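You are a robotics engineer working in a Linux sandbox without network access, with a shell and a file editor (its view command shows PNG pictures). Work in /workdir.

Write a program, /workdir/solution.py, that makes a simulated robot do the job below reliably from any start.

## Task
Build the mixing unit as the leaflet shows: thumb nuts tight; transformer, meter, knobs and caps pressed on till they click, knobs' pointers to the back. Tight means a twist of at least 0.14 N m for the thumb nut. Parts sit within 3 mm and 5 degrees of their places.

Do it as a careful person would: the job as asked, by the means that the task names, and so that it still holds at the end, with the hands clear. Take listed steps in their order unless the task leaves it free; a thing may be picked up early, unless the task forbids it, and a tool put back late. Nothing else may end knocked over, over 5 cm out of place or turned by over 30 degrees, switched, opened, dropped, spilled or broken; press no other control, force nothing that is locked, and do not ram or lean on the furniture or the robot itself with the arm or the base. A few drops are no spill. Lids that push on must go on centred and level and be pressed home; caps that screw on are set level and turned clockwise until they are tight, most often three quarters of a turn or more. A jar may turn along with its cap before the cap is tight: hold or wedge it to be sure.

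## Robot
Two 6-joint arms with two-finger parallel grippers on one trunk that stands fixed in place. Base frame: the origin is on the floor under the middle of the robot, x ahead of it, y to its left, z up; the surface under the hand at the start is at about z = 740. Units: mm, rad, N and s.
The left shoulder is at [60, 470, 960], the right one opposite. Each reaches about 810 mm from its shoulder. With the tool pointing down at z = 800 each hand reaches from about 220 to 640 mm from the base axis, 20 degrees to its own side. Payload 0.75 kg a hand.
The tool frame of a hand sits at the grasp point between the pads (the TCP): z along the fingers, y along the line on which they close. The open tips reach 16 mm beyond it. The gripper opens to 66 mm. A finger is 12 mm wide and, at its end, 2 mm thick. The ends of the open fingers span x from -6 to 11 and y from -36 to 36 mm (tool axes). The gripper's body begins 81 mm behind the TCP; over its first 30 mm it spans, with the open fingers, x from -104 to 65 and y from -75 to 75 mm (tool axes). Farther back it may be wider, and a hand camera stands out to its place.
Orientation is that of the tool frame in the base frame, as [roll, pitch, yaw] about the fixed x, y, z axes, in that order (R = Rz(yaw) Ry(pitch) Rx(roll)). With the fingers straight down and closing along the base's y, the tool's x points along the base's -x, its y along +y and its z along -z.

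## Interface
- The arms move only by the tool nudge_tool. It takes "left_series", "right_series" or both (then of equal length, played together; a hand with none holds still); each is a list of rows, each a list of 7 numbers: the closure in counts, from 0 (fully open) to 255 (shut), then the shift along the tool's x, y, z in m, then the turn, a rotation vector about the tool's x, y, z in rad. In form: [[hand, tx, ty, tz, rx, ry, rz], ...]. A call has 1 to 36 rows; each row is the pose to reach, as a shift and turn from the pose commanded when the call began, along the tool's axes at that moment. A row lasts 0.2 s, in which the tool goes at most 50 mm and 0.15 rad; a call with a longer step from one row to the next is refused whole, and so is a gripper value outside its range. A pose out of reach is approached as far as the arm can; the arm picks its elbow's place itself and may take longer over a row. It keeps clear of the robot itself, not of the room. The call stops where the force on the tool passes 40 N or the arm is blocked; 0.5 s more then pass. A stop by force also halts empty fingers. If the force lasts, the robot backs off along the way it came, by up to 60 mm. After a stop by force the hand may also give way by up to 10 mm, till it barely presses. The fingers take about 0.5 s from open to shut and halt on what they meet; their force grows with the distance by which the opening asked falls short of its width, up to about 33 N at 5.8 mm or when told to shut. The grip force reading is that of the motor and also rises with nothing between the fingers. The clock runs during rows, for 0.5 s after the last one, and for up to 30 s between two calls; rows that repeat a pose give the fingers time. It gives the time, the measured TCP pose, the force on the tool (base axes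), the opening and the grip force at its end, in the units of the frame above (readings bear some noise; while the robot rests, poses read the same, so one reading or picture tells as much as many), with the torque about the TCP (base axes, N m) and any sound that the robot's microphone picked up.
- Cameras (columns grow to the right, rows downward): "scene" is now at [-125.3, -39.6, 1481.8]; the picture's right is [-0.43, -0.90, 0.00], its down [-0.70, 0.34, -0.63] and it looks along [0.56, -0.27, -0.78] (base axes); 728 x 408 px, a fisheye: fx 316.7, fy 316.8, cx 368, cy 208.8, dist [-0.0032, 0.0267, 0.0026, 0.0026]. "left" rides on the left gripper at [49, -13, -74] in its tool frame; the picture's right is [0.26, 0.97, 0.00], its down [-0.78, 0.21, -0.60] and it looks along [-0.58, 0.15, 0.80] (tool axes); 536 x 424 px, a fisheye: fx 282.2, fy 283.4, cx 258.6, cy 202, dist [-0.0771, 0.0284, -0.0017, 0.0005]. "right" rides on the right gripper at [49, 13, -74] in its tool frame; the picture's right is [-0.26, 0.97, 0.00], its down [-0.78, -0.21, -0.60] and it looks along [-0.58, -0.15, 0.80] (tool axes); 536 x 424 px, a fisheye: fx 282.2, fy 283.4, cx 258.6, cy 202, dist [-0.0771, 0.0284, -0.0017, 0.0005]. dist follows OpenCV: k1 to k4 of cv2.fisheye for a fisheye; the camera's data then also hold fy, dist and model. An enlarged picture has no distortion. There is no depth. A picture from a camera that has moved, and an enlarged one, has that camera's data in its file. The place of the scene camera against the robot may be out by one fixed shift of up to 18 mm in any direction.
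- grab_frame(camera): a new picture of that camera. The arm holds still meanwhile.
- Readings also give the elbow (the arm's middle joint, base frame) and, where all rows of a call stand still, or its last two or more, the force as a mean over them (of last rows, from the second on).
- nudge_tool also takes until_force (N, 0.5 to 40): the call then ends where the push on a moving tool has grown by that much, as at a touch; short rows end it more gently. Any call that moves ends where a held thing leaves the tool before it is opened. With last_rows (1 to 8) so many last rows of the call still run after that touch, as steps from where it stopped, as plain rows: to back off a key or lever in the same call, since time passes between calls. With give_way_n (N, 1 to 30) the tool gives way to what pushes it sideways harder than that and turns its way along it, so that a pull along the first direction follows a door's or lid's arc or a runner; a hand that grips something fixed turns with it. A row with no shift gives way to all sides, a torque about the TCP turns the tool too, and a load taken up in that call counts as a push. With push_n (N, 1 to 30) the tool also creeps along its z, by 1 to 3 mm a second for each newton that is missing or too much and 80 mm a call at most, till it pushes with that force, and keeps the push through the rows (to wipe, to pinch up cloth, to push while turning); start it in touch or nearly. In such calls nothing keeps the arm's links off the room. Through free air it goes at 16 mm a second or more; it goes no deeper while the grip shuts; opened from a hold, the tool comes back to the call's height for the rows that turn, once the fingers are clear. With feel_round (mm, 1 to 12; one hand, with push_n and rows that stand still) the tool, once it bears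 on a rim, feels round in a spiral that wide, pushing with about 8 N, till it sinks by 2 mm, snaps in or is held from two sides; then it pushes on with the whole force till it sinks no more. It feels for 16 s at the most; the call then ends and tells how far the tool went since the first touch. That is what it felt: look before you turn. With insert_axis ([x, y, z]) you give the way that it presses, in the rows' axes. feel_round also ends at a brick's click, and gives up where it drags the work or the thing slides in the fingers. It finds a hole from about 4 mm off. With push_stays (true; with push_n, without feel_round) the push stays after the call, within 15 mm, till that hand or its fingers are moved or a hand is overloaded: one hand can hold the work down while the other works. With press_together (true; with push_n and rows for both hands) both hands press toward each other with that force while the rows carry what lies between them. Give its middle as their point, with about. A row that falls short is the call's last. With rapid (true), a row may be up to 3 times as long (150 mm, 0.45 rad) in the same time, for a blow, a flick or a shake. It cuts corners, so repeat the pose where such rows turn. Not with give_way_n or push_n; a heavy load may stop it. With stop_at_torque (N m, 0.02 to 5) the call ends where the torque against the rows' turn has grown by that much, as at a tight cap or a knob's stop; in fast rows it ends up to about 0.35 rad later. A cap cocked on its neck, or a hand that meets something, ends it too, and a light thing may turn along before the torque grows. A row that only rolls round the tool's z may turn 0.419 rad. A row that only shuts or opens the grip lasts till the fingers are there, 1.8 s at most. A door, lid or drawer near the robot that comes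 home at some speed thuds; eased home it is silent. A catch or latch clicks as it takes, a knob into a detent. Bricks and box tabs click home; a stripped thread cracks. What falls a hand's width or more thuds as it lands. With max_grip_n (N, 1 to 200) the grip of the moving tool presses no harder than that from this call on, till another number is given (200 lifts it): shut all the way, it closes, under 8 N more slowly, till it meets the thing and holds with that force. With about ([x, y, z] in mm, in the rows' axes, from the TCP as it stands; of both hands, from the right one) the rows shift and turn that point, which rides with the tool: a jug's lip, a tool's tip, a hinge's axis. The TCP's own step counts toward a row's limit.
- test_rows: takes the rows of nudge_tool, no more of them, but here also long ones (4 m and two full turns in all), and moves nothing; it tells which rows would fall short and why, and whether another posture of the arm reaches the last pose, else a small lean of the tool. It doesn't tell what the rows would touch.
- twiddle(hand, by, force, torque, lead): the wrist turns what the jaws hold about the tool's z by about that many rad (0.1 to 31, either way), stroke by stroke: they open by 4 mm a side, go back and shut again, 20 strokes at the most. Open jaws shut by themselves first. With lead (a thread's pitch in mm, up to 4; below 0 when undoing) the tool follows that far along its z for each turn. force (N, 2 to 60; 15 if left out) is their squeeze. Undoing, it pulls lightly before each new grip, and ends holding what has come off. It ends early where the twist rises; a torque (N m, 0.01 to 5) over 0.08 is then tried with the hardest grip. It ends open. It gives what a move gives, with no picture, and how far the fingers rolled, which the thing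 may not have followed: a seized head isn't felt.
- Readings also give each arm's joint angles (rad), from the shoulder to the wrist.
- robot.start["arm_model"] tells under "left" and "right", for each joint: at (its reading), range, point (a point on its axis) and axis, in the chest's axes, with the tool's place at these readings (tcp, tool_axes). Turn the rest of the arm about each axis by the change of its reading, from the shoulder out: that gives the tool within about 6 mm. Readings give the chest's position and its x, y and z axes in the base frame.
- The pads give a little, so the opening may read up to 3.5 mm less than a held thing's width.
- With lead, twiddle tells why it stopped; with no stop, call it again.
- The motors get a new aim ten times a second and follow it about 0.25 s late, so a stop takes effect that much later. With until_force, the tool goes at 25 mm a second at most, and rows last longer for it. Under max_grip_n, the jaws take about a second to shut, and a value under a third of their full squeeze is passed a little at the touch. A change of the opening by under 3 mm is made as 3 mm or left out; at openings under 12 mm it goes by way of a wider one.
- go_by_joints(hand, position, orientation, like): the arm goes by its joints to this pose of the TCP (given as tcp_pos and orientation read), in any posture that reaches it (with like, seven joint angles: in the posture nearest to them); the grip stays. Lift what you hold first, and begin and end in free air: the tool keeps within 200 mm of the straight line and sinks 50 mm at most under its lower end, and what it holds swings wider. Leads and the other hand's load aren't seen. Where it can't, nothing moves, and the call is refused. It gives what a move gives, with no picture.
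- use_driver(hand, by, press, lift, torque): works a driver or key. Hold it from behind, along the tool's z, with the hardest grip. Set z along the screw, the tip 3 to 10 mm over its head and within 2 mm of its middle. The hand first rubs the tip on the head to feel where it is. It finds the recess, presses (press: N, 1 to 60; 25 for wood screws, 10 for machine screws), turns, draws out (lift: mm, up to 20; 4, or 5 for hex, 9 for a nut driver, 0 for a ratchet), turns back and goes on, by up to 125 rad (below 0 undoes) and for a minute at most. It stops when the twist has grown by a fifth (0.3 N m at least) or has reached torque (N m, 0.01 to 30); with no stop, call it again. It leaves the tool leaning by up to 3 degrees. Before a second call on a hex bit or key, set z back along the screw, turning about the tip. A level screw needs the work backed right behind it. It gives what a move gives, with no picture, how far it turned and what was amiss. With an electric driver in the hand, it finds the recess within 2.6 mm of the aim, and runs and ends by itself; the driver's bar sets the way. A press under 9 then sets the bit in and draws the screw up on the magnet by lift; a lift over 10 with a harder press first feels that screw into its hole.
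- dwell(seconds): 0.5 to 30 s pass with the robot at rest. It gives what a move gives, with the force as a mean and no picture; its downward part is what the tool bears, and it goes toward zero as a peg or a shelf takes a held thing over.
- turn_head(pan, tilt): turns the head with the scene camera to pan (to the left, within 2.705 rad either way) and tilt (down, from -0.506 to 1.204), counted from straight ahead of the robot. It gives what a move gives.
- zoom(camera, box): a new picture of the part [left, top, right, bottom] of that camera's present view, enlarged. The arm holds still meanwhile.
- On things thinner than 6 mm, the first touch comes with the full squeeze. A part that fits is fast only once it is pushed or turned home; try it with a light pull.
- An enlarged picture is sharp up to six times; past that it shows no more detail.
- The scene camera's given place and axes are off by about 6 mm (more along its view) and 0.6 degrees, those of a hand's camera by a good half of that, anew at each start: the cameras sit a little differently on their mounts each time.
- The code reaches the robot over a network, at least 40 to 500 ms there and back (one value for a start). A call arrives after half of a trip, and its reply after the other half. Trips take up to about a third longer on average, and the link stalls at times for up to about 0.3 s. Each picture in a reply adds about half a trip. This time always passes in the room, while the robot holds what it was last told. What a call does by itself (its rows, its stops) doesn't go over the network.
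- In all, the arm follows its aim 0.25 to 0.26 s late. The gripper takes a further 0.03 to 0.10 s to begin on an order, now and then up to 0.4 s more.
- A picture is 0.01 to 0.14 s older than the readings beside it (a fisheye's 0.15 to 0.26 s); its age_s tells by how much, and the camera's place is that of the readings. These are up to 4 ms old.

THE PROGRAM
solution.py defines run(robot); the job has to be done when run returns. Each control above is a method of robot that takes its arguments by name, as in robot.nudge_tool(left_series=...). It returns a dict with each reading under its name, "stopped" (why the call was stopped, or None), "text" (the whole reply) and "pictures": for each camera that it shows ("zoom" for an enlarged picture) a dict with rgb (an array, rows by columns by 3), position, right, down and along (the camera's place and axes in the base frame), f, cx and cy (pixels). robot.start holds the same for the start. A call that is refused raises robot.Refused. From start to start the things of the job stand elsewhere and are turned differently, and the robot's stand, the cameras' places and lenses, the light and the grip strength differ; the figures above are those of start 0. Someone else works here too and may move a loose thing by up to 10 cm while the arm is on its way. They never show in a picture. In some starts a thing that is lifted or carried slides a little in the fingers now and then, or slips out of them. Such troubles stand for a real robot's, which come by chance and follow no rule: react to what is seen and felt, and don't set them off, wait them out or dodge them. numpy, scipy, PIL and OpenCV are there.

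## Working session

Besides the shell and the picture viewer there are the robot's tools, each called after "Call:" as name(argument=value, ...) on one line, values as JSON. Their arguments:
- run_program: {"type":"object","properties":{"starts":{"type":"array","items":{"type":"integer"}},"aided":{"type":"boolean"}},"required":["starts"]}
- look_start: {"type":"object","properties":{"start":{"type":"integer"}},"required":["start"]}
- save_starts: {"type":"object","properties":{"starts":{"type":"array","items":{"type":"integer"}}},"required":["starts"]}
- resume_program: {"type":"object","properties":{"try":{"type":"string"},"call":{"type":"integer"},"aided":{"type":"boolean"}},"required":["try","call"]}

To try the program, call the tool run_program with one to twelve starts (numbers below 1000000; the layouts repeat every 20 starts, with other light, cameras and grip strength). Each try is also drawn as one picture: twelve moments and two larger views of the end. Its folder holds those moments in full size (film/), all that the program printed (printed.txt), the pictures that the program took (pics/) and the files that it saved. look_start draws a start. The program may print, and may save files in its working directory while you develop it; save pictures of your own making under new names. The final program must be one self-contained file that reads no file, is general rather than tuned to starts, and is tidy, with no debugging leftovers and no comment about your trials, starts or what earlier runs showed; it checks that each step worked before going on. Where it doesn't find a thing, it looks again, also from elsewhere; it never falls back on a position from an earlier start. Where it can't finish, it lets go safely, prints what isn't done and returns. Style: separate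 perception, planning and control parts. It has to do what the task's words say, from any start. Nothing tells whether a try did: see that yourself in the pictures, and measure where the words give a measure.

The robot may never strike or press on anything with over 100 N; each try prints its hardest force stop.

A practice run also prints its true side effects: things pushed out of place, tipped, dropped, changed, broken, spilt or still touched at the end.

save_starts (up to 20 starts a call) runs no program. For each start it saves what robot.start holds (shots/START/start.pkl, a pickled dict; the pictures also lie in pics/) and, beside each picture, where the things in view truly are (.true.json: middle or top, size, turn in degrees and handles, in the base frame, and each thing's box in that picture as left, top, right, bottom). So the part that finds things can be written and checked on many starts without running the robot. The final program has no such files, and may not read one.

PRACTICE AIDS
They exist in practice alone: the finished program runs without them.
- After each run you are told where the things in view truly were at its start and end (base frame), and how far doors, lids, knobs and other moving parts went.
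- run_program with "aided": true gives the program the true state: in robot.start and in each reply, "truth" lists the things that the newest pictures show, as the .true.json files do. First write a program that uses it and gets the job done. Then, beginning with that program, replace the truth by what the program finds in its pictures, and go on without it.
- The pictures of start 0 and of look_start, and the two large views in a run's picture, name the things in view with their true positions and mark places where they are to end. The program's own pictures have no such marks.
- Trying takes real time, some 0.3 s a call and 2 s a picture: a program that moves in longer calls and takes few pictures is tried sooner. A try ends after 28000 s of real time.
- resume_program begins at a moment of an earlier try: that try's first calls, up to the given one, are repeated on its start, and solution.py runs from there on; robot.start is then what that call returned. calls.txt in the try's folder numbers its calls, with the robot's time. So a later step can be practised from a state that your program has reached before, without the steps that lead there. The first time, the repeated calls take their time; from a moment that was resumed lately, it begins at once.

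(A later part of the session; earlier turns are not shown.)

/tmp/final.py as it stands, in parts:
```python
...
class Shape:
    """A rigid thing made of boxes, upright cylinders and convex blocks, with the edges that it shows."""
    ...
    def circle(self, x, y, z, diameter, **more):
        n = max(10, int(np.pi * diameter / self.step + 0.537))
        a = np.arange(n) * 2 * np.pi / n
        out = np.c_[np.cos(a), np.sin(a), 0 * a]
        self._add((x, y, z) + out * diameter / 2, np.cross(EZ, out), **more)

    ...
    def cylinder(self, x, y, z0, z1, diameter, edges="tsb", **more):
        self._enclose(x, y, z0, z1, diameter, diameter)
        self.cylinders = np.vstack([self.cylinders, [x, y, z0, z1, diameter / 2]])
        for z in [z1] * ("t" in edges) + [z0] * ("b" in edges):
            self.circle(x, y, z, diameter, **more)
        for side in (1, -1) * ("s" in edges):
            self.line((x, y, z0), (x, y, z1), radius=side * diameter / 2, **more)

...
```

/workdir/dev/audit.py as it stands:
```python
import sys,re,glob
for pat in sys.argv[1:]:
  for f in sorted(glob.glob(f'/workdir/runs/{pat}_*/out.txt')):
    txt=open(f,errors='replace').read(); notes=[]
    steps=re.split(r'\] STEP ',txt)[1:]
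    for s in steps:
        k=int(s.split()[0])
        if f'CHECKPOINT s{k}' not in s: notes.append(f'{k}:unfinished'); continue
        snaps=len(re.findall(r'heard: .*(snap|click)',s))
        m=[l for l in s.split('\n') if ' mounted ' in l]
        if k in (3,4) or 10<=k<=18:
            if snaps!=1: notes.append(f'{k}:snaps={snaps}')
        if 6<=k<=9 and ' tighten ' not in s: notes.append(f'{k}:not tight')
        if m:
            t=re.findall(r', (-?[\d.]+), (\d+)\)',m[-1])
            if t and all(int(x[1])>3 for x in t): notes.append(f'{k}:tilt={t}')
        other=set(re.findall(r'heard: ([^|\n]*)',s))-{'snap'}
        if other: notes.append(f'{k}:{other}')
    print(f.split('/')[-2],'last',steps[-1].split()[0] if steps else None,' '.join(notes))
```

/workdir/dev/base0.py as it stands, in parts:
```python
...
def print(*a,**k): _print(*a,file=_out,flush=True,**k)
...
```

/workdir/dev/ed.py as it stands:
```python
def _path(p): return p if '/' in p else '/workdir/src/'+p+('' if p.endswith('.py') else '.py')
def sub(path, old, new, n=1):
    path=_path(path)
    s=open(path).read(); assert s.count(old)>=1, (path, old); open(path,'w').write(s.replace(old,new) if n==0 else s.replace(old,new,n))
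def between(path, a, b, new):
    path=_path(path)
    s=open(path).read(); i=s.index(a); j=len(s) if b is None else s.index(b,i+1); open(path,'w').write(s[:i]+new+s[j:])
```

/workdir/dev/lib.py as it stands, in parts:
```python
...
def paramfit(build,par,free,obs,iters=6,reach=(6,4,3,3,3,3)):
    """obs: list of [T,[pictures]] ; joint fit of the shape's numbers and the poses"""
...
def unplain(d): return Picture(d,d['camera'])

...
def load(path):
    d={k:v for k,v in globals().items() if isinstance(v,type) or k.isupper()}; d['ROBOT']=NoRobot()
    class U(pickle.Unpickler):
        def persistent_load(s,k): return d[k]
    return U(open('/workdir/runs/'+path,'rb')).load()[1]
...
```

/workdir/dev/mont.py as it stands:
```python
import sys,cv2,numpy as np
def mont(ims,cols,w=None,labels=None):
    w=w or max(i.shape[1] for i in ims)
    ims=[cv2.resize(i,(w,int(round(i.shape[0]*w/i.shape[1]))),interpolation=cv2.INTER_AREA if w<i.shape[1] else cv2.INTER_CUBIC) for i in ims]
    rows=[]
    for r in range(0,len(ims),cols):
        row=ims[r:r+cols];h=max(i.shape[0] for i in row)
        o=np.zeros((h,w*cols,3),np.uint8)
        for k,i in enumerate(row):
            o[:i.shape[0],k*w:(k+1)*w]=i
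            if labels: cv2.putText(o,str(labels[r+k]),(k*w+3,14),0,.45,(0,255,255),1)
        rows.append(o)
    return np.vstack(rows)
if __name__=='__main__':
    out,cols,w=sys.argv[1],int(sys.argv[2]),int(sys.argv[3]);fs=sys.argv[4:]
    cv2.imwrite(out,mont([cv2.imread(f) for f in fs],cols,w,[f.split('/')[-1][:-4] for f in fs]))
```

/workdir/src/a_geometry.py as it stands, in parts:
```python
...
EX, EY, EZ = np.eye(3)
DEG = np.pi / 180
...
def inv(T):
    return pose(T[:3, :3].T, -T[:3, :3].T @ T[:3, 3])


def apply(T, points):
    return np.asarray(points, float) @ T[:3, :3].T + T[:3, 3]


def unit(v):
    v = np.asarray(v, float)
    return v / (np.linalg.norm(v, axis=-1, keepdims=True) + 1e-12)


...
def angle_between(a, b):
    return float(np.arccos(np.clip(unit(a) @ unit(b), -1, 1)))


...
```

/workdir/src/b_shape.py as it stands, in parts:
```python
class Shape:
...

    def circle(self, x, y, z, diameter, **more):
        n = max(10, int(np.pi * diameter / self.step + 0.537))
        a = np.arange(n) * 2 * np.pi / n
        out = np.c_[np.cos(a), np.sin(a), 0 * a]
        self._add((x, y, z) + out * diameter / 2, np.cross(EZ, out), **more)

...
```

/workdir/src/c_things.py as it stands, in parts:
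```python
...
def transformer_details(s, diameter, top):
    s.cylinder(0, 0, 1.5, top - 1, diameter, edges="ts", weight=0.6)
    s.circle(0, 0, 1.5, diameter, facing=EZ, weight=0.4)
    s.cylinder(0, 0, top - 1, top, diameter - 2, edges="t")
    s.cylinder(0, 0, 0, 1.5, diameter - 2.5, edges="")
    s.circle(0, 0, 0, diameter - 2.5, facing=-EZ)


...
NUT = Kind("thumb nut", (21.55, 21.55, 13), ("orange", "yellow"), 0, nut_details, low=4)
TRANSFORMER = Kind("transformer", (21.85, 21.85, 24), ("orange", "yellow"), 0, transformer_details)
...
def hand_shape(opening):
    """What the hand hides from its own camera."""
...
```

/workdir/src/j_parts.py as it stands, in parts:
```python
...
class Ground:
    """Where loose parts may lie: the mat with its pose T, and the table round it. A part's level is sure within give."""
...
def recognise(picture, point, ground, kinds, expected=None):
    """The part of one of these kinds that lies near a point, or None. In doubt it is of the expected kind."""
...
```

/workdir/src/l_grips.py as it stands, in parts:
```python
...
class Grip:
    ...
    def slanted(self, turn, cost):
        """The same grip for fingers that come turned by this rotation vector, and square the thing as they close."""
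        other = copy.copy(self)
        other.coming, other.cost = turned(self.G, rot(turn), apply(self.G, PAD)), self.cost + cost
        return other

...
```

Call:
run_program(starts=[4001,4004,4016,401,404,403,412,415], aided=true)

```text
start 4001: the program ran to its end; ended at 848 s after 456 calls; force stops 0; side effects: none; picture: runs/058_start4001/film.png
truly, at the start (base frame, mm): circuit board middle [534.0, 57.0, 771.0], turned -90.0 degrees; mixing unit panel middle [529.0, -548.0, 766.0], turned -90.0 degrees; copper transformer middle [443.0, 222.0, 751.0], turned 2.0 degrees; level meter middle [358.0, 116.0, 760.0], turned 151.0 degrees; gain knob middle [292.0, -702.0, 748.0], turned -14.0 degrees; fader cap middle [373.0, -670.0, 755.0], turned 38.0 degrees; thumb nut middle [389.0, 204.0, 750.0], turned -175.0 degrees; gain knob middle [273.0, -499.0, 750.0], turned -97.0 degrees; fader cap middle [346.0, -622.0, 755.0], turned -11.0 degrees; thumb nut middle [395.0, 23.0, 754.0], turned 8.0 degrees; gain knob middle [332.0, -469.0, 756.0], turned -132.0 degrees; fader cap middle [387.0, -439.0, 755.0], turned 117.0 degrees; thumb nut middle [296.0, 85.0, 754.0], turned -162.0 degrees; gain knob middle [301.0, -657.0, 756.0], turned 135.0 degrees; fader cap middle [410.0, -487.0, 755.0], turned -146.0 degrees; thumb nut middle [317.0, -38.0, 754.0], turned 67.0 degrees
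truly, at the end (base frame, mm): circuit board middle [450.0, -248.0, 783.0], turned -91.0 degrees; mixing unit panel middle [529.0, -548.0, 766.0], turned -90.0 degrees; copper transformer middle [509.0, -223.0, 774.0], turned 140.0 degrees; level meter middle [476.0, -322.0, 779.0], turned -92.0 degrees; gain knob middle [292.0, -702.0, 748.0], turned -14.0 degrees; fader cap middle [373.0, -670.0, 755.0], turned 38.0 degrees; gain knob middle [273.0, -499.0, 750.0], turned -97.0 degrees; fader cap middle [346.0, -622.0, 755.0], turned -11.0 degrees; thumb nut middle [395.0, 23.0, 754.0], turned 8.0 degrees; gain knob middle [332.0, -469.0, 756.0], turned -132.0 degrees; fader cap middle [387.0, -439.0, 755.0], turned 117.0 degrees; thumb nut middle [296.0, 85.0, 754.0], turned -162.0 degrees; gain knob middle [301.0, -657.0, 756.0], turned 135.0 degrees; thumb nut middle [317.0, -38.0, 754.0], turned 67.0 degrees; master knob middle [391.0, -81.0, 756.0], turned -141.0 degrees
truly, parts that move: teal mailer left front ear turns from 90 (shut) to 0 (open) degrees: -0 at the start, -0 to -0 on the way, -0 at the end; teal mailer front wall turns from 90 (shut) to 0 (open) degrees: 0 at the start, 0 to 0 on the way, 0 at the end
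Trouble: the transformer was on its head.

start 4004: the program ran to its end; ended at 782 s after 471 calls; force stops 0; side effects: none; picture: runs/058_start4004/film.png
truly, at the start (base frame, mm): circuit board middle [534.0, 57.0, 771.0], turned -90.0 degrees; mixing unit panel middle [529.0, -548.0, 766.0], turned -90.0 degrees; copper transformer middle [270.0, 151.0, 751.0], turned -92.0 degrees; level meter middle [366.0, 105.0, 760.0], turned 146.0 degrees; gain knob middle [389.0, -488.0, 756.0], turned 165.0 degrees; fader cap middle [330.0, -649.0, 755.0], turned -131.0 degrees; thumb nut middle [330.0, 59.0, 754.0], turned -138.0 degrees; gain knob middle [297.0, -440.0, 756.0], turned -124.0 degrees; fader cap middle [408.0, -582.0, 755.0], turned -73.0 degrees; thumb nut middle [454.0, 186.0, 754.0], turned 95.0 degrees; gain knob middle [389.0, -676.0, 756.0], turned 4.0 degrees; fader cap middle [337.0, -517.0, 755.0], turned 12.0 degrees; thumb nut middle [335.0, 181.0, 754.0], turned 110.0 degrees; gain knob middle [404.0, -638.0, 756.0], turned -17.0 degrees; fader cap middle [297.0, -493.0, 755.0], turned -61.0 degrees; thumb nut middle [300.0, -30.0, 754.0], turned 0.0 degrees
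truly, at the end (base frame, mm): circuit board middle [442.0, -248.0, 783.0], turned -91.0 degrees; mixing unit panel middle [529.0, -548.0, 766.0], turned -90.0 degrees; copper transformer middle [501.0, -223.0, 774.0], turned 50.0 degrees; level meter middle [469.0, -323.0, 779.0], turned -90.0 degrees; gain knob middle [389.0, -488.0, 756.0], turned 165.0 degrees; fader cap middle [330.0, -649.0, 755.0], turned -131.0 degrees; thumb nut middle [330.0, 59.0, 754.0], turned -138.0 degrees; gain knob middle [297.0, -440.0, 756.0], turned -124.0 degrees; fader cap middle [408.0, -582.0, 755.0], turned -73.0 degrees; gain knob middle [389.0, -676.0, 756.0], turned 4.0 degrees; fader cap middle [337.0, -517.0, 755.0], turned 12.0 degrees; gain knob middle [404.0, -638.0, 756.0], turned -17.0 degrees; fader cap middle [297.0, -493.0, 755.0], turned -61.0 degrees; thumb nut middle [300.0, -30.0, 754.0], turned 0.0 degrees; master knob middle [397.0, -34.0, 756.0], turned -119.0 degrees
truly, parts that move: teal mailer front wall turns from 90 (shut) to 0 (open) degrees: 0 at the start, 0 to 0 on the way, 0 at the end
Trouble: the transformer was on its head.

start 4016: the program ran to its end; ended at 2119 s after 954 calls; force stops 0; side effects: none; picture: runs/058_start4016/film.png
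truly, at the start (base frame, mm): circuit board middle [584.0, 57.0, 771.0], turned -90.0 degrees; mixing unit panel middle [579.0, -548.0, 766.0], turned -90.0 degrees; copper transformer middle [423.0, 184.0, 760.0], turned -52.0 degrees; level meter middle [478.0, 189.0, 760.0], turned -9.0 degrees; gain knob middle [423.0, -577.0, 756.0], turned 14.0 degrees; fader cap middle [396.0, -630.0, 755.0], turned -79.0 degrees; thumb nut middle [359.0, 158.0, 754.0], turned 131.0 degrees; gain knob middle [439.0, -433.0, 756.0], turned -98.0 degrees; fader cap middle [323.0, -554.0, 747.0], turned -36.0 degrees; thumb nut middle [340.0, 36.0, 754.0], turned 125.0 degrees; gain knob middle [454.0, -656.0, 756.0], turned 95.0 degrees; fader cap middle [377.0, -707.0, 747.0], turned -113.0 degrees; thumb nut middle [412.0, 39.0, 754.0], turned 31.0 degrees; gain knob middle [375.0, -568.0, 756.0], turned -135.0 degrees; fader cap middle [354.0, -433.0, 755.0], turned -128.0 degrees; thumb nut middle [483.0, 70.0, 754.0], turned 95.0 degrees
truly, at the end (base frame, mm): circuit board middle [437.0, -248.0, 783.0], turned -92.0 degrees; mixing unit panel middle [579.0, -548.0, 766.0], turned -90.0 degrees; copper transformer middle [496.0, -223.0, 774.0], turned -177.0 degrees; level meter middle [463.0, -322.0, 779.0], turned -92.0 degrees; gain knob middle [423.0, -577.0, 756.0], turned 14.0 degrees; fader cap middle [396.0, -630.0, 755.0], turned -79.0 degrees; thumb nut middle [359.0, 158.0, 754.0], turned 131.0 degrees; gain knob middle [439.0, -433.0, 756.0], turned -98.0 degrees; fader cap middle [323.0, -554.0, 747.0], turned -36.0 degrees; thumb nut middle [340.0, 36.0, 754.0], turned 125.0 degrees; gain knob middle [454.0, -656.0, 756.0], turned 94.0 degrees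; fader cap middle [377.0, -707.0, 747.0], turned -113.0 degrees; thumb nut middle [412.0, 39.0, 754.0], turned 30.0 degrees; gain knob middle [375.0, -568.0, 756.0], turned -135.0 degrees; fader cap middle [354.0, -433.0, 755.0], turned -128.0 degrees; thumb nut middle [483.0, 70.0, 754.0], turned 95.0 degrees
Trouble: the board is not where it was.
solution.py:1889: RuntimeWarning: invalid value encountered in arcsin
  if 4 * DEG < abs(np.arcsin(line @ up)) < 30 * DEG:
Trouble: the transformer is not where it was.
Trouble: the transformer is not where it was.
Trouble: the transformer is not where it was.
Trouble: the transformer was on its head.

start 401: the program ran to its end; ended at 2637 s after 1646 calls; force stops 0; side effects: none; picture: runs/058_start401/film.png
truly, at the start (base frame, mm): circuit board middle [534.0, 57.0, 771.0], turned -90.0 degrees; mixing unit panel middle [529.0, -548.0, 766.0], turned -90.0 degrees; copper transformer middle [443.0, 221.0, 751.0], turned 2.0 degrees; level meter middle [358.0, 116.0, 760.0], turned 151.0 degrees; gain knob middle [292.0, -702.0, 748.0], turned -14.0 degrees; fader cap middle [373.0, -670.0, 755.0], turned 38.0 degrees; thumb nut middle [389.0, 204.0, 750.0], turned -175.0 degrees; gain knob middle [273.0, -499.0, 750.0], turned -97.0 degrees; fader cap middle [346.0, -622.0, 755.0], turned -11.0 degrees; thumb nut middle [395.0, 23.0, 754.0], turned 8.0 degrees; gain knob middle [332.0, -469.0, 756.0], turned -132.0 degrees; fader cap middle [387.0, -439.0, 755.0], turned 117.0 degrees; thumb nut middle [296.0, 85.0, 754.0], turned -162.0 degrees; gain knob middle [301.0, -657.0, 756.0], turned 135.0 degrees; fader cap middle [410.0, -487.0, 755.0], turned -146.0 degrees; thumb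 nut middle [317.0, -38.0, 754.0], turned 67.0 degrees
truly, at the end (base frame, mm): circuit board middle [456.0, -246.0, 783.0], turned -88.0 degrees; mixing unit panel middle [457.0, -245.0, 809.0], turned -88.0 degrees; level meter middle [487.0, -319.0, 779.0], turned -89.0 degrees; fader cap middle [408.0, -168.0, 803.0], turned 92.0 degrees; thumb nut middle [376.0, -131.0, 801.0], turned -16.0 degrees; thumb nut middle [383.0, -365.0, 801.0], turned -41.0 degrees; fader cap middle [404.0, -240.0, 803.0], turned 92.0 degrees; fader cap middle [421.0, -275.0, 803.0], turned -87.0 degrees; master knob middle [419.0, -321.0, 804.0], turned -88.0 degrees
truly, parts that move: teal mailer front wall turns from 90 (shut) to 0 (open) degrees: 0 at the start, 0 to 0 on the way, 0 at the end
Trouble: the fingers did not close on the yellow gain knob as they should.

start 404: the program ran to its end; ended at 2565 s after 1478 calls; force stops 0; side effects: none; picture: runs/058_start404/film.png
truly, at the start (base frame, mm): circuit board middle [534.0, 57.0, 771.0], turned -90.0 degrees; mixing unit panel middle [529.0, -548.0, 766.0], turned -90.0 degrees; copper transformer middle [270.0, 151.0, 751.0], turned -92.0 degrees; level meter middle [366.0, 105.0, 760.0], turned 146.0 degrees; gain knob middle [389.0, -488.0, 756.0], turned 165.0 degrees; fader cap middle [330.0, -649.0, 755.0], turned -131.0 degrees; thumb nut middle [330.0, 59.0, 754.0], turned -138.0 degrees; gain knob middle [297.0, -440.0, 756.0], turned -124.0 degrees; fader cap middle [408.0, -582.0, 755.0], turned -73.0 degrees; thumb nut middle [454.0, 186.0, 754.0], turned 95.0 degrees; gain knob middle [389.0, -676.0, 756.0], turned 4.0 degrees; fader cap middle [337.0, -517.0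, 755.0], turned 12.0 degrees; thumb nut middle [335.0, 181.0, 754.0], turned 110.0 degrees; gain knob middle [404.0, -638.0, 756.0], turned -17.0 degrees; fader cap middle [297.0, -493.0, 755.0], turned -61.0 degrees; thumb nut middle [300.0, -30.0, 754.0], turned 0.0 degrees
truly, at the end (base frame, mm): circuit board middle [462.0, -252.0, 783.0], turned -88.0 degrees; mixing unit panel middle [463.0, -251.0, 809.0], turned -88.0 degrees; level meter middle [492.0, -325.0, 779.0], turned -88.0 degrees; gain knob middle [481.0, -171.0, 804.0], turned -88.0 degrees; fader cap middle [413.0, -174.0, 803.0], turned -88.0 degrees; gain knob middle [483.0, -207.0, 804.0], turned -88.0 degrees; fader cap middle [431.0, -209.0, 803.0], turned -87.0 degrees; thumb nut middle [381.0, -137.0, 801.0], turned 35.0 degrees; gain knob middle [484.0, -243.0, 804.0], turned -88.0 degrees; fader cap middle [410.0, -246.0, 803.0], turned 92.0 degrees; thumb nut middle [543.0, -366.0, 801.0], turned 36.0 degrees; gain knob middle [485.0, -279.0, 804.0], turned -88.0 degrees; fader cap middle [427.0, -281.0, 803.0], turned -88.0 degrees; thumb nut middle [535.0, -132.0, 801.0], turned -43.0 degrees; master knob middle [424.0, -327.0, 804.0], turned -89.0 degrees
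truly, parts that move: teal mailer front wall turns from 90 (shut) to 0 (open) degrees: 0 at the start, 0 to 0 on the way, 0 at the end

start 403: the program ran to its end; ended at 2691 s after 1588 calls; force stops 1, the hardest at 40 N; side effects: none; picture: runs/058_start403/film.png
truly, at the start (base frame, mm): circuit board middle [534.0, 107.0, 771.0], turned -90.0 degrees; mixing unit panel middle [529.0, -498.0, 766.0], turned -90.0 degrees; copper transformer middle [350.0, 260.0, 751.0], turned -1.0 degrees; level meter middle [386.0, 104.0, 760.0], turned -3.0 degrees; gain knob middle [358.0, -445.0, 756.0], turned -38.0 degrees; fader cap middle [298.0, -498.0, 755.0], turned 117.0 degrees; thumb nut middle [426.0, 149.0, 754.0], turned 133.0 degrees; gain knob middle [414.0, -394.0, 756.0], turned -178.0 degrees; fader cap middle [305.0, -612.0, 755.0], turned -131.0 degrees; thumb nut middle [382.0, 195.0, 754.0], turned 58.0 degrees; gain knob middle [390.0, -633.0, 756.0], turned -141.0 degrees; fader cap middle [315.0, -552.0, 755.0], turned 113.0 degrees; thumb nut middle [385.0, 57.0, 754.0], turned 28.0 degrees; gain knob middle [347.0, -506.0, 756.0], turned -57.0 degrees; fader cap middle [331.0, -398.0, 755.0], turned -101.0 degrees; thumb nut middle [315.0, 155.0, 754.0], turned 148.0 degrees
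truly, at the end (base frame, mm): circuit board middle [460.0, -203.0, 783.0], turned -87.0 degrees; mixing unit panel middle [461.0, -202.0, 809.0], turned -87.0 degrees; level meter middle [492.0, -275.0, 779.0], turned -86.0 degrees; gain knob middle [479.0, -122.0, 804.0], turned -88.0 degrees; fader cap middle [411.0, -125.0, 803.0], turned 93.0 degrees; thumb nut middle [543.0, -315.0, 801.0], turned 55.0 degrees; gain knob middle [480.0, -158.0, 804.0], turned -87.0 degrees; fader cap middle [428.0, -160.0, 803.0], turned -87.0 degrees; thumb nut middle [378.0, -89.0, 801.0], turned 4.0 degrees; gain knob middle [482.0, -194.0, 804.0], turned -87.0 degrees; fader cap middle [408.0, -197.0, 803.0], turned 93.0 degrees; thumb nut middle [532.0, -82.0, 801.0], turned -32.0 degrees; fader cap middle [426.0, -232.0, 803.0], turned -87.0 degrees; thumb nut middle [389.0, -323.0, 801.0], turned -24.0 degrees; master knob middle [424.0, -279.0, 804.0], turned -87.0 degrees
Trouble: the thumb nut is not where it was.

start 412: the program ran to its end; ended at 2444 s after 1326 calls; force stops 0; side effects: none; picture: runs/058_start412/film.png
truly, at the start (base frame, mm): circuit board middle [534.0, -43.0, 771.0], turned -90.0 degrees; mixing unit panel middle [529.0, -648.0, 766.0], turned -90.0 degrees; copper transformer middle [376.0, -49.0, 760.0], turned -139.0 degrees; level meter middle [445.0, 100.0, 758.0], turned -35.0 degrees; gain knob middle [350.0, -753.0, 756.0], turned -108.0 degrees; fader cap middle [345.0, -636.0, 755.0], turned -98.0 degrees; thumb nut middle [293.0, 7.0, 754.0], turned -152.0 degrees; gain knob middle [338.0, -703.0, 756.0], turned 74.0 degrees; fader cap middle [341.0, -594.0, 755.0], turned 62.0 degrees;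 thumb nut middle [359.0, 104.0, 750.0], turned 169.0 degrees; gain knob middle [384.0, -568.0, 756.0], turned 93.0 degrees; fader cap middle [402.0, -660.0, 755.0], turned 130.0 degrees; thumb nut middle [429.0, -12.0, 754.0], turned 68.0 degrees; gain knob middle [303.0, -560.0, 756.0], turned -72.0 degrees; fader cap middle [282.0, -659.0, 753.0], turned 79.0 degrees; thumb nut middle [300.0, 49.0, 754.0], turned 6.0 degrees
truly, at the end (base frame, mm): circuit board middle [467.0, -344.0, 783.0], turned -90.0 degrees; mixing unit panel middle [468.0, -343.0, 809.0], turned -90.0 degrees; level meter middle [495.0, -418.0, 779.0], turned -90.0 degrees; fader cap middle [421.0, -264.0, 803.0], turned -90.0 degrees; thumb nut middle [544.0, -227.0, 801.0], turned 149.0 degrees; fader cap middle [437.0, -300.0, 803.0], turned 89.0 degrees; thumb nut middle [390.0, -227.0, 801.0], turned 55.0 degrees; fader cap middle [415.0, -336.0, 803.0], turned 90.0 degrees; thumb nut middle [544.0, -461.0, 801.0], turned 12.0 degrees; fader cap middle [431.0, -372.0, 803.0], turned 89.0 degrees; master knob middle [427.0, -418.0, 804.0], turned -90.0 degrees
truly, parts that move: teal mailer left front ear turns from 90 (shut) to 0 (open) degrees: -0 at the start, -0 to -0 on the way, -0 at the end; teal mailer front wall turns from 90 (shut) to 0 (open) degrees: 0 at the start, 0 to 0 on the way, 0 at the end; teal mailer right front ear turns from 90 (shut) to 0 (open) degrees: -0 at the start, -0 to -0 on the way, -0 at the end

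start 415: the program ran to its end; ended at 3027 s after 1573 calls; force stops 0; side effects: none; picture: runs/058_start415/film.png
truly, at the start (base frame, mm): circuit board middle [534.0, 157.0, 771.0], turned -90.0 degrees; mixing unit panel middle [529.0, -448.0, 766.0], turned -90.0 degrees; copper transformer middle [408.0, 110.0, 760.0], turned -108.0 degrees; level meter middle [341.0, 339.0, 752.0], turned 75.0 degrees; gain knob middle [397.0, -519.0, 756.0], turned -39.0 degrees; fader cap middle [354.0, -556.0, 755.0], turned -56.0 degrees; thumb nut middle [306.0, 110.0, 754.0], turned 148.0 degrees; gain knob middle [362.0, -333.0, 756.0], turned 29.0 degrees; fader cap middle [369.0, -383.0, 755.0], turned 38.0 degrees; thumb nut middle [383.0, 172.0, 754.0], turned -14.0 degrees; gain knob middle [307.0, -584.0, 756.0], turned -21.0 degrees; fader cap middle [358.0, -513.0, 755.0], turned -81.0 degrees; thumb nut middle [359.0, 280.0, 754.0], turned 99.0 degrees; gain knob middle [414.0, -388.0, 756.0], turned 163.0 degrees; fader cap middle [301.0, -367.0, 755.0], turned 147.0 degrees; thumb nut middle [440.0, 304.0, 750.0], turned -3.0 degrees
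truly, at the end (base frame, mm): circuit board middle [454.0, -147.0, 783.0], turned -87.0 degrees; mixing unit panel middle [454.0, -146.0, 809.0], turned -87.0 degrees; level meter middle [486.0, -220.0, 779.0], turned -86.0 degrees; gain knob middle [471.0, -66.0, 804.0], turned -87.0 degrees; fader cap middle [403.0, -70.0, 803.0], turned -87.0 degrees; thumb nut middle [525.0, -25.0, 801.0], turned 95.0 degrees; gain knob middle [473.0, -102.0, 804.0], turned -88.0 degrees; fader cap middle [421.0, -105.0, 803.0], turned 94.0 degrees; thumb nut middle [384.0, -268.0, 801.0], turned -49.0 degrees; gain knob middle [475.0, -138.0, 804.0], turned -87.0 degrees; fader cap middle [401.0, -142.0, 803.0], turned -86.0 degrees; thumb nut middle [538.0, -259.0, 801.0], turned 34.0 degrees; gain knob middle [477.0, -174.0, 804.0], turned -87.0 degrees; fader cap middle [419.0, -177.0, 803.0], turned 94.0 degrees; thumb nut middle [371.0, -34.0, 801.0], turned 125.0 degrees; master knob middle [418.0, -223.0, 804.0], turned -87.0 degrees
truly, parts that move: teal mailer front wall turns from 90 (shut) to 0 (open) degrees: 0 at the start, 0 to 0 on the way, 0 at the end; teal mailer right front ear turns from 90 (shut) to 0 (open) degrees: -0 at the start, -0 to -0 on the way, -0 at the end
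```

```bash
cd /workdir; python3 dev/audit.py 058; for s in 4016; do echo == $s; grep -a -v "settle\|withheld\|parts \[\|regrip\|at grip\|press \|sight\|refound\|seat \|sunk\|  put" runs/058_start$s/out.txt | awk '/STEP 4/,/END/' | cut -c1-150 | head -70; done
```

```text
058_start4001 last 4 
058_start4004 last 4 
058_start401 last 19 
058_start4016 last 4 
058_start403 last 19 
058_start404 last 19 
058_start412 last 19 
058_start415 last 19 
== 4016
[304 655s] STEP 4 transformer
[304 655s] case needs 0 [-1. -0. -0.]
[304 708s] relay transformer left 7.23 [40, 50] [367.03 -29.05 758.94] 6.123233995736766e-17
[312 720s]     track 0.34 [ -3.26   0.06  -0.05  39.16  -4.5  -77.44]
[312 720s] TROUBLE the transformer is not where it was
[320 733s] case needs 0 [-1. -0. -0.]
[325 738s]     view left ('transformer', 0.83, 78, array([419.1, 175.6, 759.4]), 180, 30, 99)
[325 780s] relay transformer left 7.29 [40, 50] [365.58 -32.57 758.93] 6.123233995736766e-17
[331 790s]     track 0.52 [  0.19  -0.92  -0.05 -10.12 -79.98 -45.42]
[331 790s] TROUBLE the transformer is not where it was
[339 799s] case needs 0 [-1. -0. -0.]
[356 813s]     view right ('green fader cap', 0.85, 75, array([ 364.6, -714.9,  747.2]), 89, 17, 99)
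[360 817s]     view right ('green gain knob', 0.85, 139, array([ 442. , -664.6,  755.7]), 1, 90, 47)
[365 823s]     view right ('thumb nut', 0.89, 80, array([405.9,  29.7, 756.6]), 1, 65, 119)
[372 834s]     view left ('transformer', 0.52, 16, array([315.6, 112.3, 755. ]), 56, 13, 99)
[383 849s]     view right ('green fader cap', 0.84, 73, array([ 364.5, -714.8,  747.3]), 89, 26, 99)
[392 858s]     view right ('yellow gain knob', 0.93, 131, array([ 428.4, -442.1,  756.1]), 1, 102, 41)
[422 889s]     view right ('master knob', 0.71, 30, array([ 345.9, -374.9,  763. ]), 86, 11, 0)
[427 895s]     view right ('master knob', 0.92, 169, array([430.3, -82. , 756.3]), 1, 128, 37)
[449 913s]     view right ('red fader cap', 0.91, 136, array([ 384. , -637.8,  755.4]), 1, 67, 126)
[453 917s]     view right ('blue gain knob', 0.87, 117, array([ 363.2, -576. ,  755.9]), 0, 84, 43)
[457 920s]     view right ('red gain knob', 0.91, 148, array([ 411.5, -585.6,  755.9]), 0, 85, 49)
[461 923s]     view right ('yellow fader cap', 0.9, 121, array([ 310.7, -561.4,  748.2]), 90, 59, 126)
[465 927s]     view right ('blue fader cap', 0.89, 135, array([ 343.3, -440.9,  755.5]), 0, 70, 125)
[469 931s]     view right ('thumb nut', 0.88, 80, array([477.6,  60.9, 756.4]), 0, 124, 119)
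[476 938s]     view left ('thumb nut', 0.9, 67, array([354.3, 150.5, 756.3]), 1, 72, 120)
[481 942s]     view left ('thumb nut', 0.91, 84, array([334.1,  28.7, 756.5]), 0, 73, 120)
[486 946s]     view left ('transformer', 0.85, 80, array([419.2, 175.6, 759.5]), 180, 35, 99)
[492 952s]     view right ('green gain knob', 0.89, 134, array([ 442.3, -664.8,  755.4]), 0, 83, 38)
[497 957s]     view right ('thumb nut', 0.91, 84, array([405.9,  30.1, 756.4]), 0, 73, 119)
[503 969s]     view left ('transformer', 0.75, 41, array([314.4, 117.7, 753.7]), 63, 6, 99)
[508 980s]     view left ('thumb nut', 0.65, 33, array([301.6, 107.9, 751.1]), 43, 29, 99)
[512 989s]     view left ('transformer', 0.72, 37, array([306. , 113.4, 755. ]), 49, 8, 99)
[519 997s]     view right ('green fader cap', 0.84, 73, array([ 364.8, -714.9,  747.1]), 89, 22, 99)
[523 1001s]     view right ('yellow gain knob', 0.92, 128, array([ 428.3, -441.8,  756. ]), 0, 96, 44)
[527 1010s]     view right ('master knob', 0.62, 37, array([ 604. , -690.6,  762.7]), 89, 19, 0)
[532 1020s]     view right ('master knob', 0.6, 33, array([ 612.3, -699.8,  761.5]), 113, 26, 0)
[537 1032s]     view right ('transformer', 0.54, 17, array([ 605.9, -695.7,  760.6]), 41, 9, 99)
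[541 1038s]     view right ('master knob', 0.91, 169, array([430. , -81.9, 756.3]), 0, 126, 37)
[541 1072s] relay transformer left 7.19 [40, 50] [365.81 -31.74 758.95] 6.123233995736764e-17
[549 1087s]     track 0.1 [ -0.07  -0.5    0.28  72.7  -45.86 122.39]
[549 1087s] TROUBLE the transformer is not where it was
[557 1098s] case needs 0 [-1. -0. -0.]
[573 1112s]     view right ('green fader cap', 0.85, 75, array([ 364.6, -714.8,  747.3]), 89, 26, 99)
[584 1126s]     view right ('green fader cap', 0.84, 75, array([ 364.6, -715. ,  747.4]), 89, 25, 99)
[593 1135s]     view right ('yellow gain knob', 0.91, 128, array([ 428.3, -442.2,  756. ]), 1, 86, 44)
[623 1166s]     view right ('blue gain knob', 0.53, 23, array([ 328.5, -426.1,  757. ]), 52, 26, 0)
[628 1173s]     view right ('master knob', 0.93, 172, array([430.1, -82. , 756.3]), 1, 123, 44)
[651 1190s]     view right ('red fader cap', 0.91, 136, array([ 383.8, -637.7,  755.4]), 1, 68, 126)
[655 1194s]     view right ('blue gain knob', 0.88, 118, array([ 363.5, -575.9,  756. ]), 0, 86, 44)
[659 1196s]     view right ('red gain knob', 0.9, 146, array([ 411.4, -585.4,  755.7]), 0, 85, 47)
[663 1200s]     view right ('yellow fader cap', 0.89, 119, array([ 310.7, -561.2,  748. ]), 90, 60, 126)
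[667 1203s]     view right ('blue fader cap', 0.89, 134, array([ 343.3, -441.2,  755.4]), 0, 71, 125)
[671 1207s]     view right ('thumb nut', 0.9, 83, array([477.9,  60.8, 756.3]), 0, 87, 119)
[678 1212s]     view left ('thumb nut', 0.89, 66, array([354.3, 150.1, 756.4]), 0, 66, 120)
[683 1216s]     view left ('thumb nut', 0.93, 85, array([334. ,  28.5, 756.5]), 0, 74, 120)
[688 1220s]     view left ('transformer', 0.83, 79, array([418.9, 175.7, 759.7]), 180, 29, 99)
[694 1224s]     view right ('green gain knob', 0.89, 131, array([ 442.2, -664.9,  755.3]), 0, 81, 39)
[699 1229s]     view right ('thumb nut', 0.92, 84, array([405.9,  29.8, 756.4]), 0, 66, 119)
[705 1241s]     view left ('transformer', 0.77, 44, array([314.2, 112.1, 753.9]), 63, 5, 99)
[710 1251s]     view left ('thumb nut', 0.6, 35, array([301.1, 108.8, 750.8]), 44, 10, 99)
[714 1260s]     view left ('thumb nut', 0.64, 11, array([318.7, 114. , 750.8]), 130, 7, 99)
[720 1266s]     view right ('green fader cap', 0.84, 74, array([ 365. , -714.8,  747. ]), 89, 22, 99)
[724 1270s]     view right ('yellow gain knob', 0.91, 127, array([ 428.5, -441.8,  756. ]), 0, 90, 43)
[729 1280s]     view right ('transformer', 0.4, 9, array([ 646.2, -712.7,  752.2]), 83, 50, 99)
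[734 1287s]     view right ('master knob', 0.93, 172, array([430. , -81.9, 756.2]), 0, 124, 38)
[734 1324s] relay transformer left 7.31 [40, 50] [365.99 -31.21 758.92] 6.123233995736766e-17
[742 1340s]     track 0.82 [ -0.32  -0.44   1.45 -26.22 -66.75 -47.58]
[750 1347s]     hold 0.96 [ -0.06  -0.11  -1.79  -9.92 -41.63  -7.28] 20.7 28.9
[761 1361s]     view left ('transformer', 0.92, 78, array([378.4, -37. , 758.6]), 91, 43, 99)
```

```bash
cd /workdir; grep -a -v "settle\|withheld\|parts \[\|regrip" runs/058_start401/out.txt | grep -a -B7 -A12 "TROUBLE" | cut -c1-150; echo; grep -a -v "settle\|withheld\|parts \[\|regrip" runs/058_start403/out.txt | grep -a -B5 -A3 "TROUBLE\|passed its limit" | cut -c1-150
```

```text
[1322 2104s] CHECKPOINT s11 call 1322
[1322 2104s] STEP 12 yellow gain knob
[1322 2104s] case needs 0 [-1. -0. -0.]
[1322 2166s] relay yellow gain knob right 4.4 [9, 0] [340.45 -51.79 757.91] 6.123233995736766e-17
[1328 2176s]     track 0.93 [ 0.04 -1.14  0.18  3.28  3.03  2.74]
[1332 2177s]     at grip [ -9.41   6.96  32.24  29.77  42.33 -20.49]
[1332 2177s]     shut 32.5 19.85
[1334 2178s] TROUBLE the fingers did not close on the yellow gain knob as they should
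[1342 2184s]    refound case 0.78 [-0.31 -0.69  0.01 -0.   -0.04 -1.99]
[1342 2186s] case needs 0 [-1. -0. -0.]
[1347 2190s]     view right ('yellow gain knob', 0.94, 149, array([ 265. , -485. ,  749.4]), 90, 56, 48)
[1347 2261s] relay yellow gain knob right 4.85 [20, 20] [ 339.13 -531.32  757.88] 6.123233995736766e-17
[1353 2269s]     track 0.89 [ 0.29 -0.34 -0.08 10.81 -4.84  4.1 ]
[1357 2271s]     at grip [ -0.68  -0.85  -1.02 -10.39   1.22  -3.45]
[1361 2273s]     hold 0.86 [-0.58  0.03 -1.23  2.19  6.82 -5.95] 18.8 29.8
[1365 2277s]     put [-2.39 -1.38 -0.8  -2.29 11.39 -2.45]
[1372 2281s]     view right ('yellow gain knob', 0.87, 120, array([ 329.4, -524.7,  758.1]), 90, 56, 35)
[1372 2283s] relay yellow gain knob right 2.12 [35, 42] [ 332.77 -525.67  750.38] 0.9702957262759965
[1378 2288s]     track 0.9 [  0.31  -0.76  -0.25 -38.59  41.83  -4.03]
[1381 2289s]     at grip [ 0.79 -0.85  0.56  7.82 -8.46 -1.98]

[425 737s]       hook 40.2 [5.42 7.49 4.78] [  5.31  -1.95 -26.52]
[425 737s]    dip (0, 0) [-1.11 -0.07  8.25 -3.94  9.45  1.94] [0.4, -0.4, -3.5]
[429 746s]     hold 0.95 [ 0.09 -0.04 -0.26 -6.71 -5.93 -1.6 ] 0.0 23.4
[429 746s]       hook 40.6 [5.6  7.36 4.48] [  5.66  -2.29 -26.76]
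[429 746s]    sunk [0.23 0.6  1.12 4.49 3.61 1.64] [0.3, 0.5, -4.6]
[431 749s]    >> nudge_tool stopped in row 1 (right hand): the force on the tool passed its limit at 40 N (the readings are from after the stop); the 
[431 749s]     opened [ 0.55 -2.41  4.18 -1.83 -1.9  -9.75] [1.0, 0.6, -1.2]
[435 753s]     left 0.93 [ 0.06  0.95 -0.7  -1.56 -5.32  0.62] [-0.9, -0.7, -0.5]
[436 754s] CHECKPOINT s5 call 436
--
[626 1098s]     hold 0.94 [ 0.07  0.17 -0.49 -0.98  1.66 -0.01] 19.6 25.5
[630 1102s]     put [-3.75  5.12 -0.05 15.06 10.87  5.63]
[638 1108s]     view left ('thumb nut', 0.86, 80, array([308.2,  47.1, 756.5]), 0, 78, 120)
[638 1108s] fit thumb nut 0.22 0
[646 1115s]     track 0.01 [ 4.64 -1.71  0.17  3.99  2.82  2.64]
[646 1115s] TROUBLE the thumb nut is not where it was
[654 1122s]    refound case 0.81 [-0.47 -0.57  0.01  0.01 -0.01  1.02]
[654 1127s] case needs 0 [-1. -0. -0.]
[654 1127s] case needs 0 [-0. -1. -0.]
```

```bash
cd /workdir; python3 dev/mont.py /tmp/r98.png 4 480 runs/058_start4016/ov/{0312,0331,0549,0742}_track.jpg
```

```text
(no output)
```

View /tmp/r98.png

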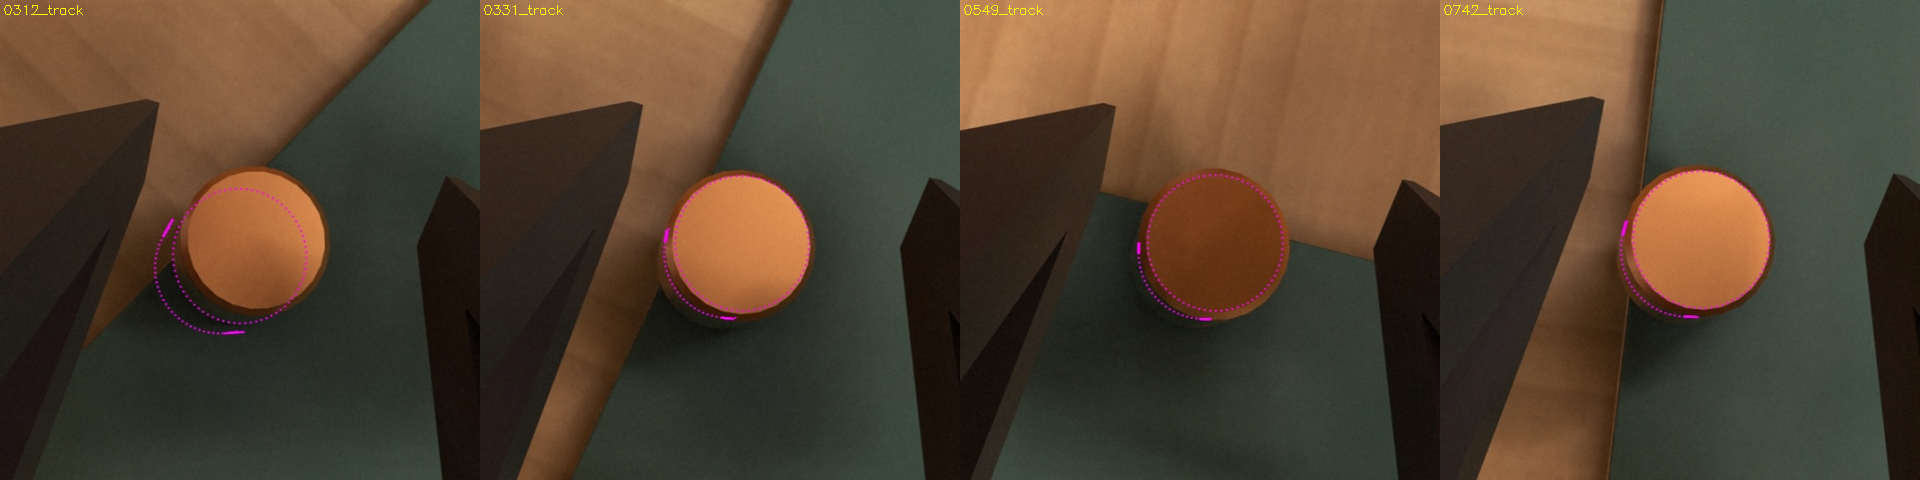

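```bash
cd /workdir; python3 - <<'EOF'
exec(open('/workdir/dev/ed.py').read())
sub('b_shape','''    def circle(self, x, y, z, diameter, **more):
''','''    def circle(self, x, y, z, diameter, facing=np.zeros(3), inward=0.0, **more):
        """A circle that shows from the side that it faces; if that is inward, only its far part does."""
''')
sub('b_shape','np.cross(EZ, out), **more)','np.cross(EZ, out), facing - inward * out, **more)')
sub('l_grips','''        if 4 * DEG < abs(np.arcsin(line @ up)) < 30 * DEG:
            yield self.slanted(unit(np.cross(up, line)) * np.clip(np.arcsin(line @ up), -13 * DEG, 13 * DEG), 0.4)''','''        slant = np.pi / 2 - angle_between(line, up)
        if 4 * DEG < abs(slant) < 30 * DEG:
            yield self.slanted(unit(np.cross(up, line)) * np.clip(slant, -13 * DEG, 13 * DEG), 0.4)''')
EOF
grep -n -A3 "def angle_between" src/a_geometry.py; grep -n "arccos\|arcsin" src/*.py | cut -c1-160
cat > dev/r41.py <<'EOF'
exec(open('/workdir/dev/lib.py').read())
V=pickle.load(open('/tmp/tviews3.pkl','rb'))
def build(p):
    s=Shape(0.8);D=p['D'];top=p['H']
    s.cylinder(0,0,p['bz'],top-p['cz'],D,edges='ts',weight=0.6)
    s.circle(0,0,p['bz'],D,facing=EZ,weight=.4)
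    s.circle(0,0,p['bz'],D,facing=-.25*EZ,inward=1.0,weight=.6)
    s.cylinder(0,0,top-p['cz'],top,D-p['cd'],edges='t')
    s.cylinder(0,0,0,p['bz'],D-p['bd'],edges='')
    s.circle(0,0,0,D-p['bd'],facing=-EZ)
    return s
obs=[]
for o in [o for o in V if o['lab']==0]+[o for o in V if o['lab']==1 and o['tilt']>30]+[o for o in V if o['lab']==1 and o['tilt']<30][:10]:
    p=unplain(o['pic']); p.blockers=[(hand_shape(50),o['tool'],1.0)]
    part=recognise(p,o['c'],Ground(o['mat']),[TRANSFORMER],TRANSFORMER)
    if ((apply(inv(part.T),p.camera[:3,3])-EZ*12)[2]>0)==bool(o['lab']): obs.append([part.T,[p]])
par=paramfit(build,dict(D=21.85,H=24,bz=2.0,bd=2.5,cz=1,cd=2),['H','bz','bd','cz','cd'],obs,reach=(8,6,4,4,3,3))
EOF
python3 dev/r41.py
```

```text
77:def angle_between(a, b):
78-    return float(np.arccos(np.clip(unit(a) @ unit(b), -1, 1)))
79-
80-
src/a_geometry.py:78:    return float(np.arccos(np.clip(unit(a) @ unit(b), -1, 1)))
src/f_kinematics.py:45:        bend = np.arccos(np.clip((d * d - UPPER_ARM ** 2 - FOREARM ** 2) / (2 * UPPER_ARM * FOREARM), -1, 1))
src/f_kinematics.py:46:        rise = np.arccos(w[2] / d) - np.arctan2(FOREARM * np.sin(bend), UPPER_ARM + FOREARM * np.cos(bend))
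src/f_kinematics.py:50:                         np.arccos(np.clip(W[2, 2], -1, 1)), s * np.arctan2(W[2, 1], -W[2, 0])])
src/l_grips.py:171:    lean = np.arccos(np.clip(-poses[:, 2, 2], -1, 1))
src/l_grips.py:267:        off = np.arccos(to_eye[:, 2]) - slant
src/l_grips.py:269:        off = np.arccos(np.clip(to_eye @ (unit(side * (1, 1, 0)) * np.sin(slant) + EZ * np.cos(slant)), -1, 1))
H=24.15(0.01) bz=1.47(0.01) bd=2.32(0.01) cz=1.07(0.00) cd=1.91(0.01)
scores [0.83 0.63 0.78 0.88 0.9  0.9  0.86 0.74 0.79 0.86 0.81 0.85 0.81 0.78 0.72 0.3  0.87 0.86 0.19 0.8  0.38 0.89 0.79 0.87 0.89 0.89 0.88 0.54 0.77 0.84 0.67 0.71 0.75
 0.8  0.82 0.84 0.82 0.25 0.58 0.52 0.55 0.75 0.79 0.78 0.83 0.8  0.87 0.73 0.76 0.85 0.87 0.78]
```

```bash
cd /workdir; cat > dev/r42.py <<'EOF'
exec(open('/workdir/dev/lib.py').read())
V=pickle.load(open('/tmp/tviews3.pkl','rb'))
res=[]
for o in V:
    p=unplain(o['pic']); p.blockers=[(hand_shape(50),o['tool'],1.0)]
    part=recognise(p,o['c'],Ground(o['mat']),[TRANSFORMER,NUT],TRANSFORMER)
    eye=apply(inv(part.T),p.camera[:3,3])-EZ*12
    ok=(eye[2]>0)==bool(o['lab'])
    res.append((abs(part.T[2,2])>.9,o['lab'],ok,part.end_margin,part.score,part.merit,abs((part.tilt/DEG+45)%90-45),part.kind is TRANSFORMER))
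R=np.array(res,float)
for st in (1,0):
    for lab in (0,1):
        r=R[(R[:,0]==st)&(R[:,1]==lab)]
        print(st,lab,len(r),'wrong',r[r[:,2]==0,3],'margin',np.percentile(r[:,3],[0,25,50]),'score',np.percentile(r[:,4],[0,25,50]),'merit',np.percentile(r[:,5],[0,25,50]),'tilt',np.percentile(r[:,6],[50,90]),r[:,7].mean())
EOF
python3 dev/r42.py; python3 - <<'EOF'
exec(open('/workdir/dev/ed.py').read())
sub('c_things','''    s.circle(0, 0, 1.5, diameter, facing=EZ, weight=0.4)
''','''    s.circle(0, 0, 1.5, diameter, facing=EZ, weight=0.4)
    s.circle(0, 0, 1.5, diameter, facing=-0.25 * EZ, inward=1.0, weight=0.6)
''')
EOF
python3 dev/r42.py
```

```text
1 0 6 wrong [] margin [32.27 34.55 36.07] score [0.46 0.8  0.8 ] merit [19.07 59.2  64.7 ] tilt [0.05 0.52] 1.0
1 1 84 wrong [] margin [27.31 51.47 61.16] score [0.77 0.82 0.84] merit [57.34 74.16 78.46] tilt [0.14 0.22] 1.0
0 0 19 wrong [4.42] margin [ 4.42 16.61 23.58] score [0.53 0.81 0.85] merit [22.64 63.53 68.36] tilt [0.34 1.31] 1.0
0 1 19 wrong [1.19] margin [ 1.19  9.6  40.65] score [0.55 0.84 0.89] merit [26.71 60.27 68.2 ] tilt [0.3 4.2] 1.0
1 0 6 wrong [] margin [32.27 35.57 36.07] score [0.46 0.8  0.82] merit [19.07 60.91 65.28] tilt [0.06 0.51] 1.0
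1 1 84 wrong [] margin [27.31 51.47 61.16] score [0.77 0.82 0.84] merit [57.34 74.16 78.46] tilt [0.14 0.22] 1.0
0 0 19 wrong [4.42] margin [ 4.42 16.69 23.58] score [0.53 0.85 0.87] merit [22.64 65.6  69.62] tilt [0.45 1.34] 1.0
0 1 19 wrong [1.14] margin [ 1.14 10.98 40.27] score [0.51 0.84 0.89] merit [25.13 64.42 69.28] tilt [0.3  4.19] 1.0
```

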